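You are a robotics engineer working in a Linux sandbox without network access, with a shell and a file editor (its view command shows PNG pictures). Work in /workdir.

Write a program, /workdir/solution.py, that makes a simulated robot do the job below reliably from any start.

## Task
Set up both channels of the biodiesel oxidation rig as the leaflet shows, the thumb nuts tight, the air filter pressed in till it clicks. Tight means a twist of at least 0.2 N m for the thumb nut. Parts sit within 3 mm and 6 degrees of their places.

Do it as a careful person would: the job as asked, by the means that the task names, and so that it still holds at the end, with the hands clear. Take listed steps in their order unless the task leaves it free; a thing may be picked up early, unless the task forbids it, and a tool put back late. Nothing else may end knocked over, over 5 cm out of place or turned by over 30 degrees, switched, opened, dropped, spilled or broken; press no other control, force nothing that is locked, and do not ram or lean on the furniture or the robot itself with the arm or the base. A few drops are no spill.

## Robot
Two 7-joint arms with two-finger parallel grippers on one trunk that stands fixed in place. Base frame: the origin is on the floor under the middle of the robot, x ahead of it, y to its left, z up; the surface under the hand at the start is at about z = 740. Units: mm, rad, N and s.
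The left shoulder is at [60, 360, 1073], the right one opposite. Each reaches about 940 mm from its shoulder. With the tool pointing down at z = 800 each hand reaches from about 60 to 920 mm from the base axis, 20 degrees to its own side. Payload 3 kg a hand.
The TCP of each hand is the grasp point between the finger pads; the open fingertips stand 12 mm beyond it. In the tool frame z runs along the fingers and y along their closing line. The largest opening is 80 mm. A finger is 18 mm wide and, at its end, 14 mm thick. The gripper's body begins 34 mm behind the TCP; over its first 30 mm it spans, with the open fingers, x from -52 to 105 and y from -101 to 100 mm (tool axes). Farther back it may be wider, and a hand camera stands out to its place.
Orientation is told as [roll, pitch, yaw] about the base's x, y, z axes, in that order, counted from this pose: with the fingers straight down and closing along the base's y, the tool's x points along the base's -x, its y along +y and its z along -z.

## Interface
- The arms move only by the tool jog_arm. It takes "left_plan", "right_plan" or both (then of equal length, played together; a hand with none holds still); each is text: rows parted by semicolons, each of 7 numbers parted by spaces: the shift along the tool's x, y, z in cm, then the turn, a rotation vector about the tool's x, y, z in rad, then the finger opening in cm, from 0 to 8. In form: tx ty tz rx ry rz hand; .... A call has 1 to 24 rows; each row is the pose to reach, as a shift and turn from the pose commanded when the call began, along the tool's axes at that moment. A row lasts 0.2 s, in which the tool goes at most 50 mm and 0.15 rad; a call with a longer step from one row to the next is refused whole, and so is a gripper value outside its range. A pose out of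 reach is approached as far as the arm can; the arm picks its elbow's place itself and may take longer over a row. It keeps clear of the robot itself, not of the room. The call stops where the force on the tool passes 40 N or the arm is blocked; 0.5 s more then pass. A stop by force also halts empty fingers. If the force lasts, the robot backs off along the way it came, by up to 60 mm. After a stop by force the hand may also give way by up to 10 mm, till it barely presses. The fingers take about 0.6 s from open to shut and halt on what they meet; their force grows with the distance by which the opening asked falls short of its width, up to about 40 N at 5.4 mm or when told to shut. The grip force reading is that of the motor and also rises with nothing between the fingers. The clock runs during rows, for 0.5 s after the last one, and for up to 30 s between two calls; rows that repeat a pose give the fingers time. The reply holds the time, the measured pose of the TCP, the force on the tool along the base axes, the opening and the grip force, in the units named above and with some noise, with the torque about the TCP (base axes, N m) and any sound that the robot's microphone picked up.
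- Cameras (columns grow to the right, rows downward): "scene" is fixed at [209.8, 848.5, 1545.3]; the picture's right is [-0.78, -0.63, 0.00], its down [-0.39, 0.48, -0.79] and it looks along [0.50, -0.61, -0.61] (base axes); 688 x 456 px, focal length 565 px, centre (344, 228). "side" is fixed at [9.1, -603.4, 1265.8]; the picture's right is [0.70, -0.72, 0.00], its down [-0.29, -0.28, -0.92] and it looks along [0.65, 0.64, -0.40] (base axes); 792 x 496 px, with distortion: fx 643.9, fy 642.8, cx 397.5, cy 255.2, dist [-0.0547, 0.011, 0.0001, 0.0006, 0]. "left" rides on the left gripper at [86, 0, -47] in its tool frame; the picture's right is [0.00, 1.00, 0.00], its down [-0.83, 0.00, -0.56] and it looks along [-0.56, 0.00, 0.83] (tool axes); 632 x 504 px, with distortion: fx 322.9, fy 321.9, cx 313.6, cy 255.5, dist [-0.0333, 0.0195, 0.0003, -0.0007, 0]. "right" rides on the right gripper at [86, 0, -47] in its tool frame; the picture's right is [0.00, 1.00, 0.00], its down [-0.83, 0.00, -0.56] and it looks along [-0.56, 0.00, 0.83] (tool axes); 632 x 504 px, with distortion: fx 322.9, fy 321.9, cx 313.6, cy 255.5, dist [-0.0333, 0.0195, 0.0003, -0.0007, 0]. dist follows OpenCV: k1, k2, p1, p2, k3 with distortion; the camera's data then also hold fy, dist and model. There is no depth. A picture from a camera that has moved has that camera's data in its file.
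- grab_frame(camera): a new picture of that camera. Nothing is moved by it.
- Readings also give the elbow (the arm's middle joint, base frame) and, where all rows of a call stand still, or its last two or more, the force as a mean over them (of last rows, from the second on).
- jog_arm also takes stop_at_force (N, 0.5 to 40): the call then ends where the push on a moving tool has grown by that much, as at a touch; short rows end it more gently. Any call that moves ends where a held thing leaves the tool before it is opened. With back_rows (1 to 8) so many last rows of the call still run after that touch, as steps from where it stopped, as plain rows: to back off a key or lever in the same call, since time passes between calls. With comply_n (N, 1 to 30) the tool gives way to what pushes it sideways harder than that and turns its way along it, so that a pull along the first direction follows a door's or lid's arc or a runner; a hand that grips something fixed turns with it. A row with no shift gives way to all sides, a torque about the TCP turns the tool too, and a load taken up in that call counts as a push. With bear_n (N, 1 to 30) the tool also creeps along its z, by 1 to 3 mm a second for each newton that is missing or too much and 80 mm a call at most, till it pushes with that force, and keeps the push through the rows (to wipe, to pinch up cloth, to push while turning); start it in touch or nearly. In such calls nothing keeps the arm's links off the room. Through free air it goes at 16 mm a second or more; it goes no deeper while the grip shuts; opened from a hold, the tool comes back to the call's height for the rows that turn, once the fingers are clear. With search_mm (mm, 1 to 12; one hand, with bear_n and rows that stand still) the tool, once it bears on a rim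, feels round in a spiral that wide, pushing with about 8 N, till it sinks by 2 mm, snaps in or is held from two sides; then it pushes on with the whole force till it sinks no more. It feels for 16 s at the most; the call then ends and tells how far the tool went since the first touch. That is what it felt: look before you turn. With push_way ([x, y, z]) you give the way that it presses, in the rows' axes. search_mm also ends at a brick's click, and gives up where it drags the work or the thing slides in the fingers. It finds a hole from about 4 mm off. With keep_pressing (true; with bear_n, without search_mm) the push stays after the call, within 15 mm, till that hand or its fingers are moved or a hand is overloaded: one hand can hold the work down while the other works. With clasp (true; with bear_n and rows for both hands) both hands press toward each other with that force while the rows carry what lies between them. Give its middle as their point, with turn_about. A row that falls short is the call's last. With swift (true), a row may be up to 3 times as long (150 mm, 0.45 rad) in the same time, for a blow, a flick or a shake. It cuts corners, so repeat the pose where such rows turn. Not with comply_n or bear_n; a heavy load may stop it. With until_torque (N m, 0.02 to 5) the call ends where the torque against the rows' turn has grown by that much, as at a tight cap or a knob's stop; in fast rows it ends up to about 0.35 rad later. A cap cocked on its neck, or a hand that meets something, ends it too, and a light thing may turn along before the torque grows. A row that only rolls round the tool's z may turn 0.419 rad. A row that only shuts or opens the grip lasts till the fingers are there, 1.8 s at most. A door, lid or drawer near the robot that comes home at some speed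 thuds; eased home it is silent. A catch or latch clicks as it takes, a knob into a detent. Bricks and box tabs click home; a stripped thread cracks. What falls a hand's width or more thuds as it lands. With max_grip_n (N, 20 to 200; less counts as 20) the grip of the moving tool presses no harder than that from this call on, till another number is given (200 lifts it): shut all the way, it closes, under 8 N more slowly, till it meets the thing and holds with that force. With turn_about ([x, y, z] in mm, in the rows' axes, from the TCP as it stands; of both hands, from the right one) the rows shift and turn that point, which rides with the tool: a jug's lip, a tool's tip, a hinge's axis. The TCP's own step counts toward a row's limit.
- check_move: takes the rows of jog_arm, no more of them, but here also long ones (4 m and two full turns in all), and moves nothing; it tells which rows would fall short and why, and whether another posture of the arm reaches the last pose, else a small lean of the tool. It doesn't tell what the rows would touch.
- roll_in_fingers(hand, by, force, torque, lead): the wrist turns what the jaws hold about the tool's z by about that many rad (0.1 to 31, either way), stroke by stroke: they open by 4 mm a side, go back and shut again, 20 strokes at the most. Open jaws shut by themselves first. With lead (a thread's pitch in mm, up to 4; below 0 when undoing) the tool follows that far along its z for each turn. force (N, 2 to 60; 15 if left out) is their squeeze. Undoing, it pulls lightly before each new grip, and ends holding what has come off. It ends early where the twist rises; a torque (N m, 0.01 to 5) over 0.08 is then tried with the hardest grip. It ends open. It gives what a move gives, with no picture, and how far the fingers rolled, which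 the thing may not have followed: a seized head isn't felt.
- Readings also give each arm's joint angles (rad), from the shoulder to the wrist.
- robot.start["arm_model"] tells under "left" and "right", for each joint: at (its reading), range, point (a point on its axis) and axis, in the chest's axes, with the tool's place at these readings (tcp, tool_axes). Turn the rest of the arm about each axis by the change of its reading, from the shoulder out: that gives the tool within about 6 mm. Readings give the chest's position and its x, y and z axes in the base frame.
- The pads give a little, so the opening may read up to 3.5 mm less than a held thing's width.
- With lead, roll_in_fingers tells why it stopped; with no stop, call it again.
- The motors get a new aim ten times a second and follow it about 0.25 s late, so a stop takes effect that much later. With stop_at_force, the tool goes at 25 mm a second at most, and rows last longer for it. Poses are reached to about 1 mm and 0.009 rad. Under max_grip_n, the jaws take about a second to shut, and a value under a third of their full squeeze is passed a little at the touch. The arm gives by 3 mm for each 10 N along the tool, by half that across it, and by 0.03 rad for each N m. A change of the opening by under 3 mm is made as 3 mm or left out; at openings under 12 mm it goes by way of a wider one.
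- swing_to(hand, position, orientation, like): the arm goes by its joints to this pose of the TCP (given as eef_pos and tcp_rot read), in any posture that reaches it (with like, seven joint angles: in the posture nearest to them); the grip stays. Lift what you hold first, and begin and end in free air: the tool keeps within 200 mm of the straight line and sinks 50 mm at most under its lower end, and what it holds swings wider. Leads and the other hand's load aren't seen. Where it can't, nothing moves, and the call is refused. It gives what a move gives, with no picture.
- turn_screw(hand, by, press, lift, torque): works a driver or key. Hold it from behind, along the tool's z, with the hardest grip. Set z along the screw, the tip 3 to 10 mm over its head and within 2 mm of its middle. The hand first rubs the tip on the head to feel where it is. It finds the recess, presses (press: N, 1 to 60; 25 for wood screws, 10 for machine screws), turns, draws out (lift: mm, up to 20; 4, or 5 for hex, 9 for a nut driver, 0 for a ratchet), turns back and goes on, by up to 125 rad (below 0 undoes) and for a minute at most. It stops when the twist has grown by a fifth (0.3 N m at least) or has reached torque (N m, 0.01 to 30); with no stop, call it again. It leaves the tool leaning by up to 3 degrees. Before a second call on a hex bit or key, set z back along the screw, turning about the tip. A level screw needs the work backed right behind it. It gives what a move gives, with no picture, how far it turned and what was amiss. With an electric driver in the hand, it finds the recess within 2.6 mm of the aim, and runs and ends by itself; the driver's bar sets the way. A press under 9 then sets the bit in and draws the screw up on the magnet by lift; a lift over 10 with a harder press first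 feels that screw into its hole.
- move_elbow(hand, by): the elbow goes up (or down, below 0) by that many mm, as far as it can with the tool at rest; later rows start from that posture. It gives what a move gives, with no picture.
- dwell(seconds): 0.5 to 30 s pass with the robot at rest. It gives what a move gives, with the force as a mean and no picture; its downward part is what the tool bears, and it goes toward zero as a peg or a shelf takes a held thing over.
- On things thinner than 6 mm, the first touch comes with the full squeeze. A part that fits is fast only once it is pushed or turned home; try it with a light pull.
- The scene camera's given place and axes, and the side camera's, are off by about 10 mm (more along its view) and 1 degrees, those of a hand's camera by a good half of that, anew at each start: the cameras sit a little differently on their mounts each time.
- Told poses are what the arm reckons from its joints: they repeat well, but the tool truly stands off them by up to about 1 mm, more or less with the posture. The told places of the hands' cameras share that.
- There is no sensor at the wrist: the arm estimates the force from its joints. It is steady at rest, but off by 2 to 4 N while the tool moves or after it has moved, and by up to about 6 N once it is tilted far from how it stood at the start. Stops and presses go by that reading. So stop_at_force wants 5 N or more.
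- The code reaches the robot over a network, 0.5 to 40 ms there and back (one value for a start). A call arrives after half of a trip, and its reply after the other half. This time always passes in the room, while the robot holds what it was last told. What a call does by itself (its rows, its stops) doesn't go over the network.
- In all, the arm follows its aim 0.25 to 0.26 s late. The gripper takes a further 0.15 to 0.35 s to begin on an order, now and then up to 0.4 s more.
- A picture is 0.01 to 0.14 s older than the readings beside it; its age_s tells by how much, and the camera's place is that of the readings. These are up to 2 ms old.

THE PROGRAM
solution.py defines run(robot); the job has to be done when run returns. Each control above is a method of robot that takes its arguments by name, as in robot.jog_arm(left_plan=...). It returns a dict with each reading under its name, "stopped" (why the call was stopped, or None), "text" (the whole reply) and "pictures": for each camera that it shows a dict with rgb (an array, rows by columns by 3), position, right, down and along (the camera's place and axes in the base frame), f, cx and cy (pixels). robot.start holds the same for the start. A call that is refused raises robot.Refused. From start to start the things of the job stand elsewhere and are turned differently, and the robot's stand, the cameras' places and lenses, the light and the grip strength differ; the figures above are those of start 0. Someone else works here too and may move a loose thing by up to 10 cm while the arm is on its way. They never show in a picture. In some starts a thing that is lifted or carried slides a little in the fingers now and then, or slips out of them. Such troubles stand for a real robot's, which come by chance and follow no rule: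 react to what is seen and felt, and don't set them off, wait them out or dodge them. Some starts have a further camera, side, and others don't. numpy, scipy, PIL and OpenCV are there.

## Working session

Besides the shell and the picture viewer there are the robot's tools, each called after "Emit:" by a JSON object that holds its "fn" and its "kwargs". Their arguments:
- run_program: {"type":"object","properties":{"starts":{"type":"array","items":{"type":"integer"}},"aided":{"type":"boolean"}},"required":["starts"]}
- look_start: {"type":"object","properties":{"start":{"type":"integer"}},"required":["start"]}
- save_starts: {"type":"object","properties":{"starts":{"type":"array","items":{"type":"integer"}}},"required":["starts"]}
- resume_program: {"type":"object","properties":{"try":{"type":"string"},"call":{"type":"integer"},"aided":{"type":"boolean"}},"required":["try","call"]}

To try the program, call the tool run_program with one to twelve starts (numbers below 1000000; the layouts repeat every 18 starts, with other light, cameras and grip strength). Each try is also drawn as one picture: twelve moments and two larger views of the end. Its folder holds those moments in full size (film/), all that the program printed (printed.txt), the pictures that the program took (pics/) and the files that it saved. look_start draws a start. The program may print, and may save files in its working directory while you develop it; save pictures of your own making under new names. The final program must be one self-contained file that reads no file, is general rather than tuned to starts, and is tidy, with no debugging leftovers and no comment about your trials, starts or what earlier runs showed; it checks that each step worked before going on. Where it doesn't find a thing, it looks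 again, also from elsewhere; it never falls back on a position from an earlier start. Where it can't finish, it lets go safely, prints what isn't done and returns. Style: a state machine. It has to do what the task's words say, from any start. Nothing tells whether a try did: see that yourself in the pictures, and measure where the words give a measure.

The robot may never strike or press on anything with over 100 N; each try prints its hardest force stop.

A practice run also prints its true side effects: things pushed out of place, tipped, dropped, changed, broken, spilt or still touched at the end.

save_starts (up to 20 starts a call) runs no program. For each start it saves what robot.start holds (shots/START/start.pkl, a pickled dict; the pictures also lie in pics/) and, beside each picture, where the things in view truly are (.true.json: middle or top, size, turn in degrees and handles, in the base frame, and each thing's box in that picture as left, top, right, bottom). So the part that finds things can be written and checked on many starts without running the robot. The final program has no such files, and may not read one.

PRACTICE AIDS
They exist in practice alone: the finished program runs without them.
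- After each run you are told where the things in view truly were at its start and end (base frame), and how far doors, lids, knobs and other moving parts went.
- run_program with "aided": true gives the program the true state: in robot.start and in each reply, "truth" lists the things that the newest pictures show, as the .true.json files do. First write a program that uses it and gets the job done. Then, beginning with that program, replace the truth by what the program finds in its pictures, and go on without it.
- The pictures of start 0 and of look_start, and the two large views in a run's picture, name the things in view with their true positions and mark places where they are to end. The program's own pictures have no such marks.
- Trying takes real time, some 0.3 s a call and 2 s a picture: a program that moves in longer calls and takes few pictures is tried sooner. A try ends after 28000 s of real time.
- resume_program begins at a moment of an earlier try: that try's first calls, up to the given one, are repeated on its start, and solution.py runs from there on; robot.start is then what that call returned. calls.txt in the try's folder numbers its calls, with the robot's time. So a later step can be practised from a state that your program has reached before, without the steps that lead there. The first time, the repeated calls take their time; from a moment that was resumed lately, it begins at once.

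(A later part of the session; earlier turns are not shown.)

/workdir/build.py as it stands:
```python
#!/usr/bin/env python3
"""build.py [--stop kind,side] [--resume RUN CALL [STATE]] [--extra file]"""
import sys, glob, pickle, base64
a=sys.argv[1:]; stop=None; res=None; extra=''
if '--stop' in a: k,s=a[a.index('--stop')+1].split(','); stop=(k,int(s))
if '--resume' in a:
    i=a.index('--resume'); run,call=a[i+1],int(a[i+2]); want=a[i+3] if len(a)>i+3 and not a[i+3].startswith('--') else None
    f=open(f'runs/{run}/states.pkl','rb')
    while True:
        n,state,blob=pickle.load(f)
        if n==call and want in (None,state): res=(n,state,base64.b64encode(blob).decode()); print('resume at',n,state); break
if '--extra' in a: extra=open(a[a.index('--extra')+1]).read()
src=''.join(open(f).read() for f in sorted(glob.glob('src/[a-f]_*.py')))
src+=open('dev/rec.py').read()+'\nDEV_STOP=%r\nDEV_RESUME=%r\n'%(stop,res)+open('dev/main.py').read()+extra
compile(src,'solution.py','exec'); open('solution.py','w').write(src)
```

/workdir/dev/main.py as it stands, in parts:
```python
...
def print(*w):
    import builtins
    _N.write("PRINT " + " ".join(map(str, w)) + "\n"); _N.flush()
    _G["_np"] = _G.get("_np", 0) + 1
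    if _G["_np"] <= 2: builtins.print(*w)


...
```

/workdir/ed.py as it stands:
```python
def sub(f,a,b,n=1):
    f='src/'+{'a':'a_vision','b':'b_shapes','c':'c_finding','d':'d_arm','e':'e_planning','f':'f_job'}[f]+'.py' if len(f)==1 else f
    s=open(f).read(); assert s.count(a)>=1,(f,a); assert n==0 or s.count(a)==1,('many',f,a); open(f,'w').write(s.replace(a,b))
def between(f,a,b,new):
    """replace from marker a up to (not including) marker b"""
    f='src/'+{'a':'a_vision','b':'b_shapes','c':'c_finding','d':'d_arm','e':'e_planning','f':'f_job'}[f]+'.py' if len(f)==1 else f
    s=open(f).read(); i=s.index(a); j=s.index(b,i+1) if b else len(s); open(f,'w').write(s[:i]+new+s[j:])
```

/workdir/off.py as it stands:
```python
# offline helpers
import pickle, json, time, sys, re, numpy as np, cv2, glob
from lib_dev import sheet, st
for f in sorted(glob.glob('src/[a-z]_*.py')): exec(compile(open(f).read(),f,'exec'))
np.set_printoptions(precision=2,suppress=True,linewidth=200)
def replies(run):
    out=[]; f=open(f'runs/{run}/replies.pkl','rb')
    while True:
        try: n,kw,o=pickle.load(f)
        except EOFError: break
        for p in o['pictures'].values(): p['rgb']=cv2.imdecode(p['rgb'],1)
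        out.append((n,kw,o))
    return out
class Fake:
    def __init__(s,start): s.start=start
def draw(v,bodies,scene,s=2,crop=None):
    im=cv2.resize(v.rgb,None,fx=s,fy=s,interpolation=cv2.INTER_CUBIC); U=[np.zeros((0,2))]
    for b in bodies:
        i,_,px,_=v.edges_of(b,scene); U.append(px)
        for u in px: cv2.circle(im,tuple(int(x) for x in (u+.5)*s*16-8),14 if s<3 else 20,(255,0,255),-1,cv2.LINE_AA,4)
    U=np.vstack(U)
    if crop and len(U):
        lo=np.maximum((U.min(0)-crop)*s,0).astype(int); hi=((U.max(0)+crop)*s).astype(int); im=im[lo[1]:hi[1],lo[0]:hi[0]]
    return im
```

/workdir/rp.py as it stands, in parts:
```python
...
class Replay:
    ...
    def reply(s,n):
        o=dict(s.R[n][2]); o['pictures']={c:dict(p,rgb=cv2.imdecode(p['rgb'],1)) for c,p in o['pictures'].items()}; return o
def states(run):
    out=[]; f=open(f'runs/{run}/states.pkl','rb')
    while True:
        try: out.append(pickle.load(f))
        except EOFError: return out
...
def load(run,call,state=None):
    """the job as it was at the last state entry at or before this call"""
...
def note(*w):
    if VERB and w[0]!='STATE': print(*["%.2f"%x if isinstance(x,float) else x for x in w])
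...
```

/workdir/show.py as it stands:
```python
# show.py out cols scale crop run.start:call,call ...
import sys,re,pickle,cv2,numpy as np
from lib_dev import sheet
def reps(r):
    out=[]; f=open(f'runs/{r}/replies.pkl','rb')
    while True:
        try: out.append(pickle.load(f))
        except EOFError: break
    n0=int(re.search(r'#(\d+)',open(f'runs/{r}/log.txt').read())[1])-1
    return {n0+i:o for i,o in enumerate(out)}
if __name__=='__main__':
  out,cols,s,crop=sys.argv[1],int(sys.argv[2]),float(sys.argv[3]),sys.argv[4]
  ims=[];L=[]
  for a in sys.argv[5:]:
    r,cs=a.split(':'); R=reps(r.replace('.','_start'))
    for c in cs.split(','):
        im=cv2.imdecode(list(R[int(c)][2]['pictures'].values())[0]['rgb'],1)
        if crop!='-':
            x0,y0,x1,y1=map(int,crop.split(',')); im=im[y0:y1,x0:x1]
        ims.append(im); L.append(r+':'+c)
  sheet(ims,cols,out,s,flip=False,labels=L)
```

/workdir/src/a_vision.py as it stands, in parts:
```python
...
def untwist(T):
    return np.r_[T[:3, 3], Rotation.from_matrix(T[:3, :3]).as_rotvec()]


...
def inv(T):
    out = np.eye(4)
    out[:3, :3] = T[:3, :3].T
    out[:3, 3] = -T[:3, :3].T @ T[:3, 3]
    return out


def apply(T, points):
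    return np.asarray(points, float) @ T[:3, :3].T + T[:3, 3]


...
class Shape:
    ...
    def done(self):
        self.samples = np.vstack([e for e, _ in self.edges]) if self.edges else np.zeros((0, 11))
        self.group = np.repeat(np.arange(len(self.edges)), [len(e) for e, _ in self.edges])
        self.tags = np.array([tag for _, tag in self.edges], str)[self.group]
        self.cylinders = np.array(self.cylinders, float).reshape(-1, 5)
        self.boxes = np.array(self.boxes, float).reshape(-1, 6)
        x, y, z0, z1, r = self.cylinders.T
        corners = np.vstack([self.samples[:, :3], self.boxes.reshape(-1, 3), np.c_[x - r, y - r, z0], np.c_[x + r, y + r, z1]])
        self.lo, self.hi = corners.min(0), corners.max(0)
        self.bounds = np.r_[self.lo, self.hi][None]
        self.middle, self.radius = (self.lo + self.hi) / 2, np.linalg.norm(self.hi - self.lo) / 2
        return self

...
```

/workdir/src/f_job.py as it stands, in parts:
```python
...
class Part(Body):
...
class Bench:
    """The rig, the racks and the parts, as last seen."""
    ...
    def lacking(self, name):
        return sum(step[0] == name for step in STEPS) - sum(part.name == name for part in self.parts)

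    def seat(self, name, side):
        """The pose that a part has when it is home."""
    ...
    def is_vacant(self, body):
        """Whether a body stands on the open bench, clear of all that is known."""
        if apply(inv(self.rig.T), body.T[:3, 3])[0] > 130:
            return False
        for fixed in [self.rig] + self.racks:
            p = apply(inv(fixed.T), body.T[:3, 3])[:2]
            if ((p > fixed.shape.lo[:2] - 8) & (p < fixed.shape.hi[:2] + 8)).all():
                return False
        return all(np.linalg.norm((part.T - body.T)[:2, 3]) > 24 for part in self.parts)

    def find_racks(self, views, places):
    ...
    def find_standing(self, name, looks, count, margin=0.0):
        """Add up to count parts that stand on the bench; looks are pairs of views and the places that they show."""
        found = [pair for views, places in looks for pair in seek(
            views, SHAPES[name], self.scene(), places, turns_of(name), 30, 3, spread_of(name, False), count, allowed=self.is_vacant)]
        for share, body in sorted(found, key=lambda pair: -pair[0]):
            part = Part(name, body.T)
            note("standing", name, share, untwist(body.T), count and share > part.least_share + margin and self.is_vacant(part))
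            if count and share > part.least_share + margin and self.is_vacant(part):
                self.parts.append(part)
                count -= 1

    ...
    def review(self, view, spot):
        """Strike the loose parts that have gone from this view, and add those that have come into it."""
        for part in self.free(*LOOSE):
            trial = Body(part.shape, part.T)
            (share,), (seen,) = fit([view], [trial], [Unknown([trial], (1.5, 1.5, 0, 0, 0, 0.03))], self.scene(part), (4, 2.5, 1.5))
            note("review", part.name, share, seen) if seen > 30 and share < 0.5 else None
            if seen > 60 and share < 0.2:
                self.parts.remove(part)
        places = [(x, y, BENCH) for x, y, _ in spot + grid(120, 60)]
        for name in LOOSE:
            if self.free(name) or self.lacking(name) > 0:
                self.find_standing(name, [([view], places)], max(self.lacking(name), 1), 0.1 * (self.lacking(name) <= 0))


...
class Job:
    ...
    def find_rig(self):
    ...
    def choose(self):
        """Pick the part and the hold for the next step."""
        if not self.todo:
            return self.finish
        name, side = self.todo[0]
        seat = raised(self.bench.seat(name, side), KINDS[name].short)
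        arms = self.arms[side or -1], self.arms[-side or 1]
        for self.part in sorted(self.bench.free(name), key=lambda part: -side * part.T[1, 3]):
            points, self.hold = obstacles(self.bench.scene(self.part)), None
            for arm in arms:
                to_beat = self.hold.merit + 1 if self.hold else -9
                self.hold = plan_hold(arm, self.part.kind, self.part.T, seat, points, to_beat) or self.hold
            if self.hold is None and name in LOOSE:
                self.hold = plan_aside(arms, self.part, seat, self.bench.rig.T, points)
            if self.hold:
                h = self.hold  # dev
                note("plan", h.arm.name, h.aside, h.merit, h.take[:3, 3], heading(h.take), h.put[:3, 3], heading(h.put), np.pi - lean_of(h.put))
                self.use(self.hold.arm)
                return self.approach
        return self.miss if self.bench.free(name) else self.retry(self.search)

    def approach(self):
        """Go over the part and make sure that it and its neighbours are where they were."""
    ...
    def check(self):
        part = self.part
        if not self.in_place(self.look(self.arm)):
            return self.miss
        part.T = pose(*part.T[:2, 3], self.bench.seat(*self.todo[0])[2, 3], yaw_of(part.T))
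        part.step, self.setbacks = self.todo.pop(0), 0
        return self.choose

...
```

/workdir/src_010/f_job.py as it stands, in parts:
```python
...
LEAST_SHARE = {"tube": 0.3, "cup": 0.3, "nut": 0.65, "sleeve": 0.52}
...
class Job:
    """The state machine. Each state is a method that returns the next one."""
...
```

```bash
cd /workdir && cat > o9.py <<'EOF'
import rp
from rp import *
rp.VERB=True
def conv(job):
    b=job.bench=Bench(job.rig); b.racks=job.racks; b.parts=job.parts
    for p in b.parts: p.least_share=LEAST_SHARE.get(p.name,.5)
    for a in job.arms.values(): a.load=None; a.heard=''
    job.setbacks=0
    return job
for run in sys.argv[1:]:
    S=states(run.replace('.','_start'))
    for n,name,_ in S:
        if name in('approach','check'):
            job=conv(load(run,n,name)); t=time.time()
            job.travel=lambda *a,**k:None
            if name=='approach':
                job.arm.gap=job.hold.width+16
                s=job.approach()
            else: s=job.check()
            print('==',run,n,name,job.part.name,'->',s.__name__,'%.1f'%(time.time()-t))
EOF
python3 o9.py 010.0 010.13 2>&1 | grep -v -e ^look -e ^located | cut -c1-150
```

```text
standing sleeve 0.33 [ 823.39 -276.52  740.      0.      0.      0.  ] False
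standing nut 0.12 [ 718.96 -274.94  740.      0.      0.      0.  ] False
== 010.0 26 approach filter -> grasp 0.2
check 0.87 156.00 [-0.44  0.64  1.27 -0.98  0.84 -0.  ]
== 010.0 47 check filter -> choose 0.1
standing sleeve 0.08 [ 687.54 -222.2   740.      0.      0.      0.  ] False
== 010.0 49 approach probe -> grasp 0.2
check 0.94 74.00 [-0.02  0.06  0.15  1.46 -1.92  0.  ]
== 010.0 61 check probe -> choose 0.1
standing cover 0.26 [ 571.62 -197.37  740.      0.      0.     -0.84] False
standing head 0.30 [ 610.07 -110.02  740.      0.      0.      2.44] False
standing sleeve 0.32 [ 835.44 -179.14  740.      0.      0.      0.  ] False
standing nut 0.35 [ 716.75 -244.7   740.      0.      0.      0.  ] False
== 010.0 62 approach sleeve -> grasp 0.5
check 0.92 80.00 [ 0.26  0.03  0.27  3.7  -0.07 -0.  ]
== 010.0 74 check sleeve -> choose 0.1
standing cover 0.31 [596.46 355.31 740.     0.     0.    -1.47] False
standing head 0.37 [566.56 191.15 740.     0.     0.    -0.63] False
standing sleeve 0.21 [607.36 216.71 740.     0.     0.     0.  ] False
standing nut 0.15 [517.44 138.55 740.     0.     0.     0.  ] False
== 010.0 76 approach sleeve -> grasp 0.5
check 0.93 89.00 [-0.05  0.05  1.04 -0.5  -0.88  0.  ]
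== 010.0 88 check sleeve -> choose 0.1
standing cup 0.26 [780.44 227.57 740.     0.     0.     0.  ] False
standing nut 0.62 [727.21 342.64 740.     0.     0.     0.  ] False
== 010.0 89 approach tube -> grasp 0.2
check 0.76 211.00 [-0.03 -0.11  0.05  0.65 -0.11  0.  ]
== 010.0 104 check tube -> choose 0.1
standing nut 0.45 [836.58 421.8  740.     0.     0.     0.  ] False
== 010.0 105 approach tube -> grasp 0.1
check 0.76 211.00 [ 0.09  0.18  0.11 -0.03  0.43  0.  ]
== 010.0 120 check tube -> choose 0.1
standing cover 0.25 [568.49 306.4  740.     0.     0.     0.57] False
standing cup 0.13 [573.74 389.96 740.     0.     0.     0.  ] False
standing nut 0.54 [722.74 345.22 740.     0.     0.     0.  ] False
== 010.0 121 approach cup -> grasp 0.3
check 0.75 272.00 [ 0.31 -0.16 -0.3  -5.3   2.21  0.01]
== 010.0 133 check cup -> choose 0.1
standing cover 0.35 [ 597.64 -188.98  740.     -0.     -0.     -2.17] False
standing cup 0.09 [ 555.73 -306.85  740.      0.      0.      0.  ] False
standing nut 0.47 [ 714.04 -250.22  740.      0.      0.      0.  ] False
== 010.0 135 approach cup -> grasp 0.4
check 0.75 270.00 [ 0.2  -0.12  0.31 -0.86  2.89 -0.  ]
== 010.0 147 check cup -> choose 0.1
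standing cover 0.21 [ 582.43 -199.19  740.      0.      0.     -0.6 ] False
standing head 0.10 [ 619.78 -100.93  740.     -0.     -0.     -2.12] False
standing nut 0.33 [ 712.98 -239.55  740.      0.      0.      0.  ] False
== 010.0 148 approach cover -> grasp 0.3
check 0.93 208.00 [ 0.4  -0.48 -0.   -2.24 -1.42 -1.8 ]
== 010.0 160 check cover -> choose 0.1
standing cover 0.28 [590.9  299.78 740.     0.     0.     2.37] False
standing nut 0.42 [715.26 333.55 740.     0.     0.     0.  ] False
== 010.0 162 approach cover -> grasp 0.3
check 0.76 209.00 [-0.32  0.34 -0.13  0.69 -6.24  4.  ]
== 010.0 174 check cover -> choose 0.1
standing head 0.17 [560.38 192.12 740.     0.     0.    -0.61] False
standing nut 0.39 [645.57 165.97 740.     0.     0.     0.  ] False
== 010.0 175 approach head -> grasp 0.3
check 0.84 151.00 [  0.18   0.11   0.1   -2.46  -2.78 -24.57]
== 010.0 190 check head -> choose 0.1
standing head 0.27 [ 610.96 -112.59  740.      0.      0.      2.66] False
standing nut 0.20 [ 725.4  -155.55  740.      0.      0.      0.  ] False
== 010.0 192 approach head -> grasp 0.3
standing head 0.20 [ 611.24 -217.18  740.      0.      0.      2.06] False
standing nut 0.41 [650.29 -85.7  740.     0.     0.     0.  ] False
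== 010.0 201 approach head -> grasp 0.3
check 0.96 152.00 [ 0.25  0.55 -0.04 -1.64 -4.28  3.3 ]
== 010.0 216 check head -> choose 0.1
== 010.0 217 approach nut -> grasp 0.1
check 0.95 83.00 [ 0.16 -0.03 -0.4   1.01 -2.01 -0.  ]
== 010.0 232 check nut -> choose 0.1
standing nut 0.32 [647.48 163.56 740.     0.     0.     0.  ] False
== 010.0 234 approach nut -> grasp 0.2
check 0.83 82.00 [ 0.02 -0.18 -0.09  0.59  0.03 -0.  ]
== 010.0 249 check nut -> choose 0.1
== 010.0 250 approach lance -> grasp 0.1
check 0.96 84.00 [ 0.05 -0.13 -0.01  0.22  1.01  3.05]
== 010.0 265 check lance -> choose 0.1
== 010.0 266 approach lance -> grasp 0.1
standing sleeve 0.25 [ 844.11 -267.94  740.      0.      0.      0.  ] False
standing nut 0.14 [ 717.91 -272.35  740.      0.      0.      0.  ] False
== 010.13 26 approach filter -> grasp 0.2
check 0.93 156.00 [-0.17  0.28  0.6   2.35  0.81 -0.  ]
== 010.13 47 check filter -> choose 0.1
standing sleeve 0.50 [ 835.49 -162.48  740.      0.      0.      0.  ] False
standing nut 0.02 [ 704.15 -165.29  740.      0.      0.      0.  ] False
== 010.13 49 approach probe -> grasp 0.2
check 0.99 74.00 [-0.05 -0.41 -0.13  0.11 -2.1   0.  ]
== 010.13 61 check probe -> choose 0.1
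standing cover 0.19 [ 594.22 -227.75  740.      0.      0.      1.51] False
standing head 0.26 [ 565.87 -100.03  740.      0.      0.      1.86] False
standing sleeve 0.19 [ 725.51 -126.17  740.      0.      0.      0.  ] False
standing nut 0.10 [ 627.69 -200.36  740.      0.      0.      0.  ] False
== 010.13 62 approach sleeve -> grasp 0.5
check 0.96 83.00 [ 0.46 -0.09  0.2   3.53  0.74 -0.  ]
== 010.13 74 check sleeve -> choose 0.1
standing cover 0.24 [568.94 272.21 740.     0.     0.     0.58] False
standing head 0.17 [575.51 189.92 740.     0.     0.    -0.58] False
standing cup 0.07 [647.88 382.21 740.     0.     0.     0.  ] False
standing sleeve 0.10 [587.89 211.09 740.     0.     0.     0.  ] False
standing nut 0.51 [719.98 340.53 740.     0.     0.     0.  ] False
== 010.13 76 approach sleeve -> grasp 0.5
check 0.91 91.00 [ 0.38  0.22  0.52 -3.41  1.03  0.  ]
== 010.13 88 check sleeve -> choose 0.1
standing nut 0.45 [730.5  347.16 740.     0.     0.     0.  ] False
== 010.13 89 approach tube -> grasp 0.2
check 0.78 211.00 [ 0.17  0.02  0.25 -3.26  0.29 -0.01]
== 010.13 101 check tube -> choose 0.1
standing nut 0.32 [724.35 345.6  740.     0.     0.     0.  ] False
== 010.13 102 approach tube -> grasp 0.2
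```

```bash
cd /workdir && python3 - <<'EOF'
from ed import *
sub('a','''        self.bounds = np.r_[self.lo, self.hi][None]
''','''        self.bounds = np.r_[self.lo, self.hi][None]
        self.girth = min(self.hi[:2] - self.lo[:2]) / 2
''')
sub('f','''        for fixed in [self.rig] + self.racks:
            p = apply(inv(fixed.T), body.T[:3, 3])[:2]
            if ((p > fixed.shape.lo[:2] - 8) & (p < fixed.shape.hi[:2] + 8)).all():
                return False
        return all(np.linalg.norm((part.T - body.T)[:2, 3]) > 24 for part in self.parts)
''','''        room = body.shape.girth - 3
        for fixed in [self.rig] + self.racks:
            p = apply(inv(fixed.T), body.T[:3, 3])[:2]
            if ((p > fixed.shape.lo[:2] - room) & (p < fixed.shape.hi[:2] + room)).all():
                return False
        return all(np.linalg.norm((part.T - body.T)[:2, 3]) > room + part.shape.girth - 6 for part in self.parts)
''')
sub('f','max(self.lacking(name), 1), 0.1 * (self.lacking(name) <= 0))','max(self.lacking(name), 1), 0.1)')
sub('f','''            note("standing", name, share, untwist(body.T), count and share > part.least_share + margin and self.is_vacant(part))
''','''            note("standing", name, share, untwist(body.T), count and share > part.least_share + margin and self.is_vacant(part)) if share > part.least_share - 0.1 else None
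''')
EOF
cat > dev/nonuts.py <<'EOF'

_choose = Job.choose
def choose(self):
    while self.todo and self.todo[0][0] == "nut":
        p = Part("nut", self.bench.seat(*self.todo[0])); p.step = self.todo.pop(0); self.bench.parts.append(p)
    return _choose(self)
Job.choose = choose
EOF
python3 build.py --extra dev/nonuts.py && python3 - <<'EOF'
# offline smoke test of the first states on recorded data
import rp
from rp import *
rp.VERB=True
R=reps('010_start0'); rob=Replay(R,0); rob.start=rob.reply(0)
d=st(0); rob.start=dict(d); 
job=Job(rob); s=job.find_rig(); print(s.__name__); s=s(); print(s.__name__, [(p.name) for p in job.bench.parts]); print(s().__name__)
EOF
```

```text
calibrate
calibrated 4 [ 1.69  2.35 -2.74 -0.01  0.01 -0.  ] [725.32  47.8  740.07   0.     0.    -0.  ]
look [ 0.11  0.23 -0.   -0.72  0.32 -0.57] [0.87] [453.]
look [ 0.06  0.27 -0.02 -0.77  0.11 -0.76] [0.76] [241.]
glass rack 0.80 [776.7  339.41 740.07   0.     0.    -0.  ]
calibrated 4 [-7.65 -1.98 -4.28 -0.01 -0.   -0.01] [725.91  49.73 740.09   0.     0.     0.  ]
look [-0.17  0.03  0.11 -0.05 -0.74  0.29] [0.92 0.  ] [492.   0.]
look [-0.15  0.04  0.09 -0.11 -0.61  0.2 ] [0.87 0.  ] [269.   0.]
electrode rack 0.91 [ 776.27 -247.55  740.07    0.      0.     -0.  ]
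standing cover 0.91 [581.85 327.09 740.07  -0.    -0.    -1.67] True
standing cover 0.87 [ 593.83 -219.2   740.07    0.      0.      1.9 ] True
standing head 0.93 [575.77 166.33 740.07   0.     0.     2.16] True
standing head 0.92 [596.32 -89.26 740.07   0.     0.    -0.87] True
standing cup 0.77 [ 594.6  -308.69  740.07    0.      0.      0.  ] True
standing cup 0.52 [609.48 400.14 740.07   0.     0.     0.  ] True
standing sleeve 0.83 [ 685.37 -181.8   740.07    0.      0.      0.  ] True
standing sleeve 0.73 [668.55 229.76 740.07   0.     0.     0.  ] True
standing sleeve 0.44 [847.77 410.74 740.07   0.     0.     0.  ] 0
standing nut 0.97 [573.46  48.8  740.07   0.     0.     0.  ] True
standing nut 0.94 [628.3   85.19 740.07   0.     0.     0.  ] True
standing nut 0.92 [573.42  49.05 740.07   0.     0.     0.  ] 0
standing nut 0.91 [628.25  85.42 740.07   0.     0.     0.  ] 0
search ['lance', 'lance', 'tube', 'tube', 'bridge', 'bridge', 'electrode', 'electrode', 'probe', 'filter', 'cover', 'cover', 'head', 'head', 'cup', 'cup', 'sleeve', 'sleeve', 'nut', 'nut']
choose
```

Emit:
{"fn": "run_program", "kwargs": {"starts": [5,6,13,14]}}

```text
start 5: the program ran to its end; ended at 492 s after 298 calls; force stops 0; side effects: none; picture: runs/011_start5/film.png
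truly, at the start (base frame, mm): heat sleeve middle [696.0, 230.0, 769.0], turned -96.0 degrees; reaction tube middle [775.0, 407.0, 806.0], turned -90.0 degrees; measuring cup middle [664.0, 321.0, 775.0], turned -70.0 degrees; cup cover middle [584.0, 336.0, 752.0], turned -93.0 degrees; tube head middle [570.0, 199.0, 747.0], turned 110.0 degrees; air lance middle [780.0, 300.0, 817.0], turned 0.0 degrees; electrode middle [757.0, -160.0, 788.0], turned -90.0 degrees; vapour bridge middle [807.0, -190.0, 796.0], turned -90.0 degrees; heat sleeve middle [702.0, -168.0, 769.0], turned -95.0 degrees; reaction tube middle [775.0, 347.0, 806.0], turned -90.0 degrees; measuring cup middle [655.0, -291.0, 775.0], turned -79.0 degrees; cup cover middle [618.0, -184.0, 752.0], turned 97.0 degrees; tube head middle [563.0, -56.0, 747.0], turned -109.0 degrees; air lance middle [780.0, 258.0, 817.0], turned 0.0 degrees; electrode middle [757.0, -210.0, 788.0], turned -90.0 degrees; vapour bridge middle [807.0, -290.0, 796.0], turned -90.0 degrees
truly, at the end (base frame, mm): heat sleeve middle [724.0, 92.0, 779.0], turned -61.0 degrees; reaction tube middle [725.0, 92.0, 813.0], turned -160.0 degrees; measuring cup middle [726.0, 167.0, 830.0], turned -121.0 degrees; cup cover middle [726.0, 157.0, 870.0], turned -91.0 degrees; tube head middle [725.0, 105.0, 874.0], turned 91.0 degrees; air lance middle [750.0, 85.0, 850.0], turned 0.0 degrees; electrode middle [726.0, 177.0, 857.0], turned -128.0 degrees; vapour bridge middle [725.0, 128.0, 895.0], turned -90.0 degrees; heat sleeve middle [724.0, 8.0, 779.0], turned -52.0 degrees; reaction tube middle [724.0, 8.0, 813.0], turned -76.0 degrees; measuring cup middle [726.0, -67.0, 830.0], turned -36.0 degrees; cup cover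 middle [725.0, -55.0, 870.0], turned 90.0 degrees; tube head middle [725.0, -4.0, 874.0], turned -90.0 degrees; air lance middle [750.0, 15.0, 850.0], turned 0.0 degrees; electrode middle [725.0, -75.0, 857.0], turned -21.0 degrees; vapour bridge middle [725.0, -26.0, 895.0], turned 90.0 degrees

start 6: the program ran to its end; ended at 511 s after 305 calls; force stops 0; side effects: none; picture: runs/011_start6/film.png
truly, at the start (base frame, mm): heat sleeve middle [693.0, 241.0, 769.0], turned -76.0 degrees; reaction tube middle [775.0, 407.0, 806.0], turned -90.0 degrees; measuring cup middle [616.0, 426.0, 775.0], turned -99.0 degrees; cup cover middle [613.0, 332.0, 752.0], turned -94.0 degrees; tube head middle [618.0, 229.0, 747.0], turned 76.0 degrees; air lance middle [780.0, 300.0, 817.0], turned 0.0 degrees; electrode middle [757.0, -160.0, 788.0], turned -90.0 degrees; vapour bridge middle [807.0, -190.0, 796.0], turned -90.0 degrees; heat sleeve middle [659.0, -181.0, 769.0], turned -84.0 degrees; reaction tube middle [775.0, 347.0, 806.0], turned -90.0 degrees; measuring cup middle [683.0, -292.0, 775.0], turned -123.0 degrees; cup cover middle [586.0, -248.0, 752.0], turned 88.0 degrees; tube head middle [559.0, -56.0, 747.0], turned -77.0 degrees; air lance middle [780.0, 258.0, 817.0], turned 0.0 degrees; electrode middle [757.0, -210.0, 788.0], turned -90.0 degrees; vapour bridge middle [807.0, -290.0, 796.0], turned -90.0 degrees
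truly, at the end (base frame, mm): heat sleeve middle [725.0, 92.0, 779.0], turned 154.0 degrees; reaction tube middle [725.0, 91.0, 813.0], turned -160.0 degrees; measuring cup middle [726.0, 167.0, 830.0], turned -160.0 degrees; cup cover middle [726.0, 156.0, 870.0], turned -90.0 degrees; tube head middle [725.0, 104.0, 874.0], turned 89.0 degrees; air lance middle [750.0, 85.0, 850.0], turned 0.0 degrees; electrode middle [726.0, 176.0, 857.0], turned -72.0 degrees; vapour bridge middle [725.0, 127.0, 895.0], turned -91.0 degrees; heat sleeve middle [725.0, 8.0, 779.0], turned -39.0 degrees; reaction tube middle [725.0, 8.0, 813.0], turned -74.0 degrees; measuring cup middle [725.0, -67.0, 830.0], turned -78.0 degrees; cup cover middle [726.0, -56.0, 870.0], turned 90.0 degrees; tube head middle [725.0, -5.0, 874.0], turned -90.0 degrees; air lance middle [750.0, 14.0, 850.0], turned 0.0 degrees; electrode middle [725.0, -76.0, 857.0], turned -22.0 degrees; vapour bridge middle [726.0, -27.0, 895.0], turned 91.0 degrees

start 13: the program ran to its end; ended at 509 s after 295 calls; force stops 0; side effects: none; picture: runs/011_start13/film.png
truly, at the start (base frame, mm): heat sleeve middle [665.0, 243.0, 769.0], turned -82.0 degrees; reaction tube middle [775.0, 407.0, 806.0], turned -90.0 degrees; measuring cup middle [671.0, 421.0, 775.0], turned -60.0 degrees; cup cover middle [581.0, 280.0, 752.0], turned -102.0 degrees; tube head middle [587.0, 181.0, 747.0], turned 119.0 degrees; air lance middle [780.0, 300.0, 817.0], turned 0.0 degrees; electrode middle [757.0, -160.0, 788.0], turned -90.0 degrees; vapour bridge middle [807.0, -190.0, 796.0], turned -90.0 degrees; heat sleeve middle [685.0, -133.0, 769.0], turned -97.0 degrees; reaction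 tube middle [775.0, 347.0, 806.0], turned -90.0 degrees; measuring cup middle [603.0, -292.0, 775.0], turned -99.0 degrees; cup cover middle [599.0, -190.0, 752.0], turned 113.0 degrees; tube head middle [557.0, -94.0, 747.0], turned -74.0 degrees; air lance middle [780.0, 258.0, 817.0], turned 0.0 degrees; electrode middle [757.0, -210.0, 788.0], turned -90.0 degrees; vapour bridge middle [807.0, -290.0, 796.0], turned -90.0 degrees
truly, at the end (base frame, mm): heat sleeve middle [725.0, 92.0, 779.0], turned -119.0 degrees; reaction tube middle [725.0, 92.0, 813.0], turned -161.0 degrees; measuring cup middle [726.0, 167.0, 830.0], turned -117.0 degrees; cup cover middle [726.0, 156.0, 870.0], turned -91.0 degrees; tube head middle [725.0, 105.0, 874.0], turned 91.0 degrees; air lance middle [751.0, 85.0, 850.0], turned 0.0 degrees; electrode middle [727.0, 176.0, 857.0], turned -72.0 degrees; vapour bridge middle [726.0, 127.0, 895.0], turned -91.0 degrees; heat sleeve middle [725.0, 7.0, 779.0], turned -130.0 degrees; reaction tube middle [725.0, 7.0, 813.0], turned -75.0 degrees; measuring cup middle [725.0, -67.0, 830.0], turned -56.0 degrees; cup cover middle [725.0, -56.0, 870.0], turned 90.0 degrees; tube head middle [725.0, -5.0, 874.0], turned -90.0 degrees; air lance middle [751.0, 15.0, 850.0], turned 1.0 degrees; electrode middle [725.0, -76.0, 857.0], turned -22.0 degrees; vapour bridge middle [726.0, -27.0, 895.0], turned 89.0 degrees

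start 14: the program ran to its end; ended at 520 s after 309 calls; force stops 0; side effects: none; picture: runs/011_start14/film.png
truly, at the start (base frame, mm): heat sleeve middle [665.0, 304.0, 769.0], turned -104.0 degrees; reaction tube middle [775.0, 407.0, 806.0], turned -90.0 degrees; measuring cup middle [608.0, 404.0, 775.0], turned -111.0 degrees; cup cover middle [575.0, 276.0, 752.0], turned -96.0 degrees; tube head middle [560.0, 152.0, 747.0], turned 100.0 degrees; air lance middle [780.0, 300.0, 817.0], turned 0.0 degrees; electrode middle [757.0, -160.0, 788.0], turned -90.0 degrees; vapour bridge middle [807.0, -190.0, 796.0], turned -90.0 degrees; heat sleeve middle [697.0, -168.0, 769.0], turned -64.0 degrees; reaction tube middle [775.0, 347.0, 806.0], turned -90.0 degrees; measuring cup middle [685.0, -303.0, 775.0], turned -88.0 degrees; cup cover middle [591.0, -212.0, 752.0], turned 105.0 degrees; tube head middle [639.0, -56.0, 747.0], turned -61.0 degrees; air lance middle [780.0, 258.0, 817.0], turned 0.0 degrees; electrode middle [757.0, -210.0, 788.0], turned -90.0 degrees; vapour bridge middle [807.0, -290.0, 796.0], turned -90.0 degrees
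truly, at the end (base frame, mm): heat sleeve middle [725.0, 92.0, 779.0], turned -161.0 degrees; reaction tube middle [726.0, 93.0, 813.0], turned -160.0 degrees; measuring cup middle [726.0, 167.0, 830.0], turned -166.0 degrees; cup cover middle [726.0, 156.0, 870.0], turned -91.0 degrees; tube head middle [725.0, 105.0, 874.0], turned 90.0 degrees; air lance middle [750.0, 85.0, 850.0], turned 0.0 degrees; electrode middle [726.0, 177.0, 857.0], turned -125.0 degrees; vapour bridge middle [725.0, 127.0, 895.0], turned -91.0 degrees; heat sleeve middle [725.0, 7.0, 779.0], turned -20.0 degrees; reaction tube middle [725.0, 7.0, 813.0], turned -75.0 degrees; measuring cup middle [726.0, -67.0, 830.0], turned -43.0 degrees; cup cover middle [726.0, -56.0, 870.0], turned 91.0 degrees; tube head middle [725.0, -5.0, 874.0], turned -90.0 degrees; air lance middle [750.0, 15.0, 850.0], turned 0.0 degrees; electrode middle [726.0, -75.0, 857.0], turned -22.0 degrees; vapour bridge middle [726.0, -27.0, 895.0], turned 91.0 degrees
```

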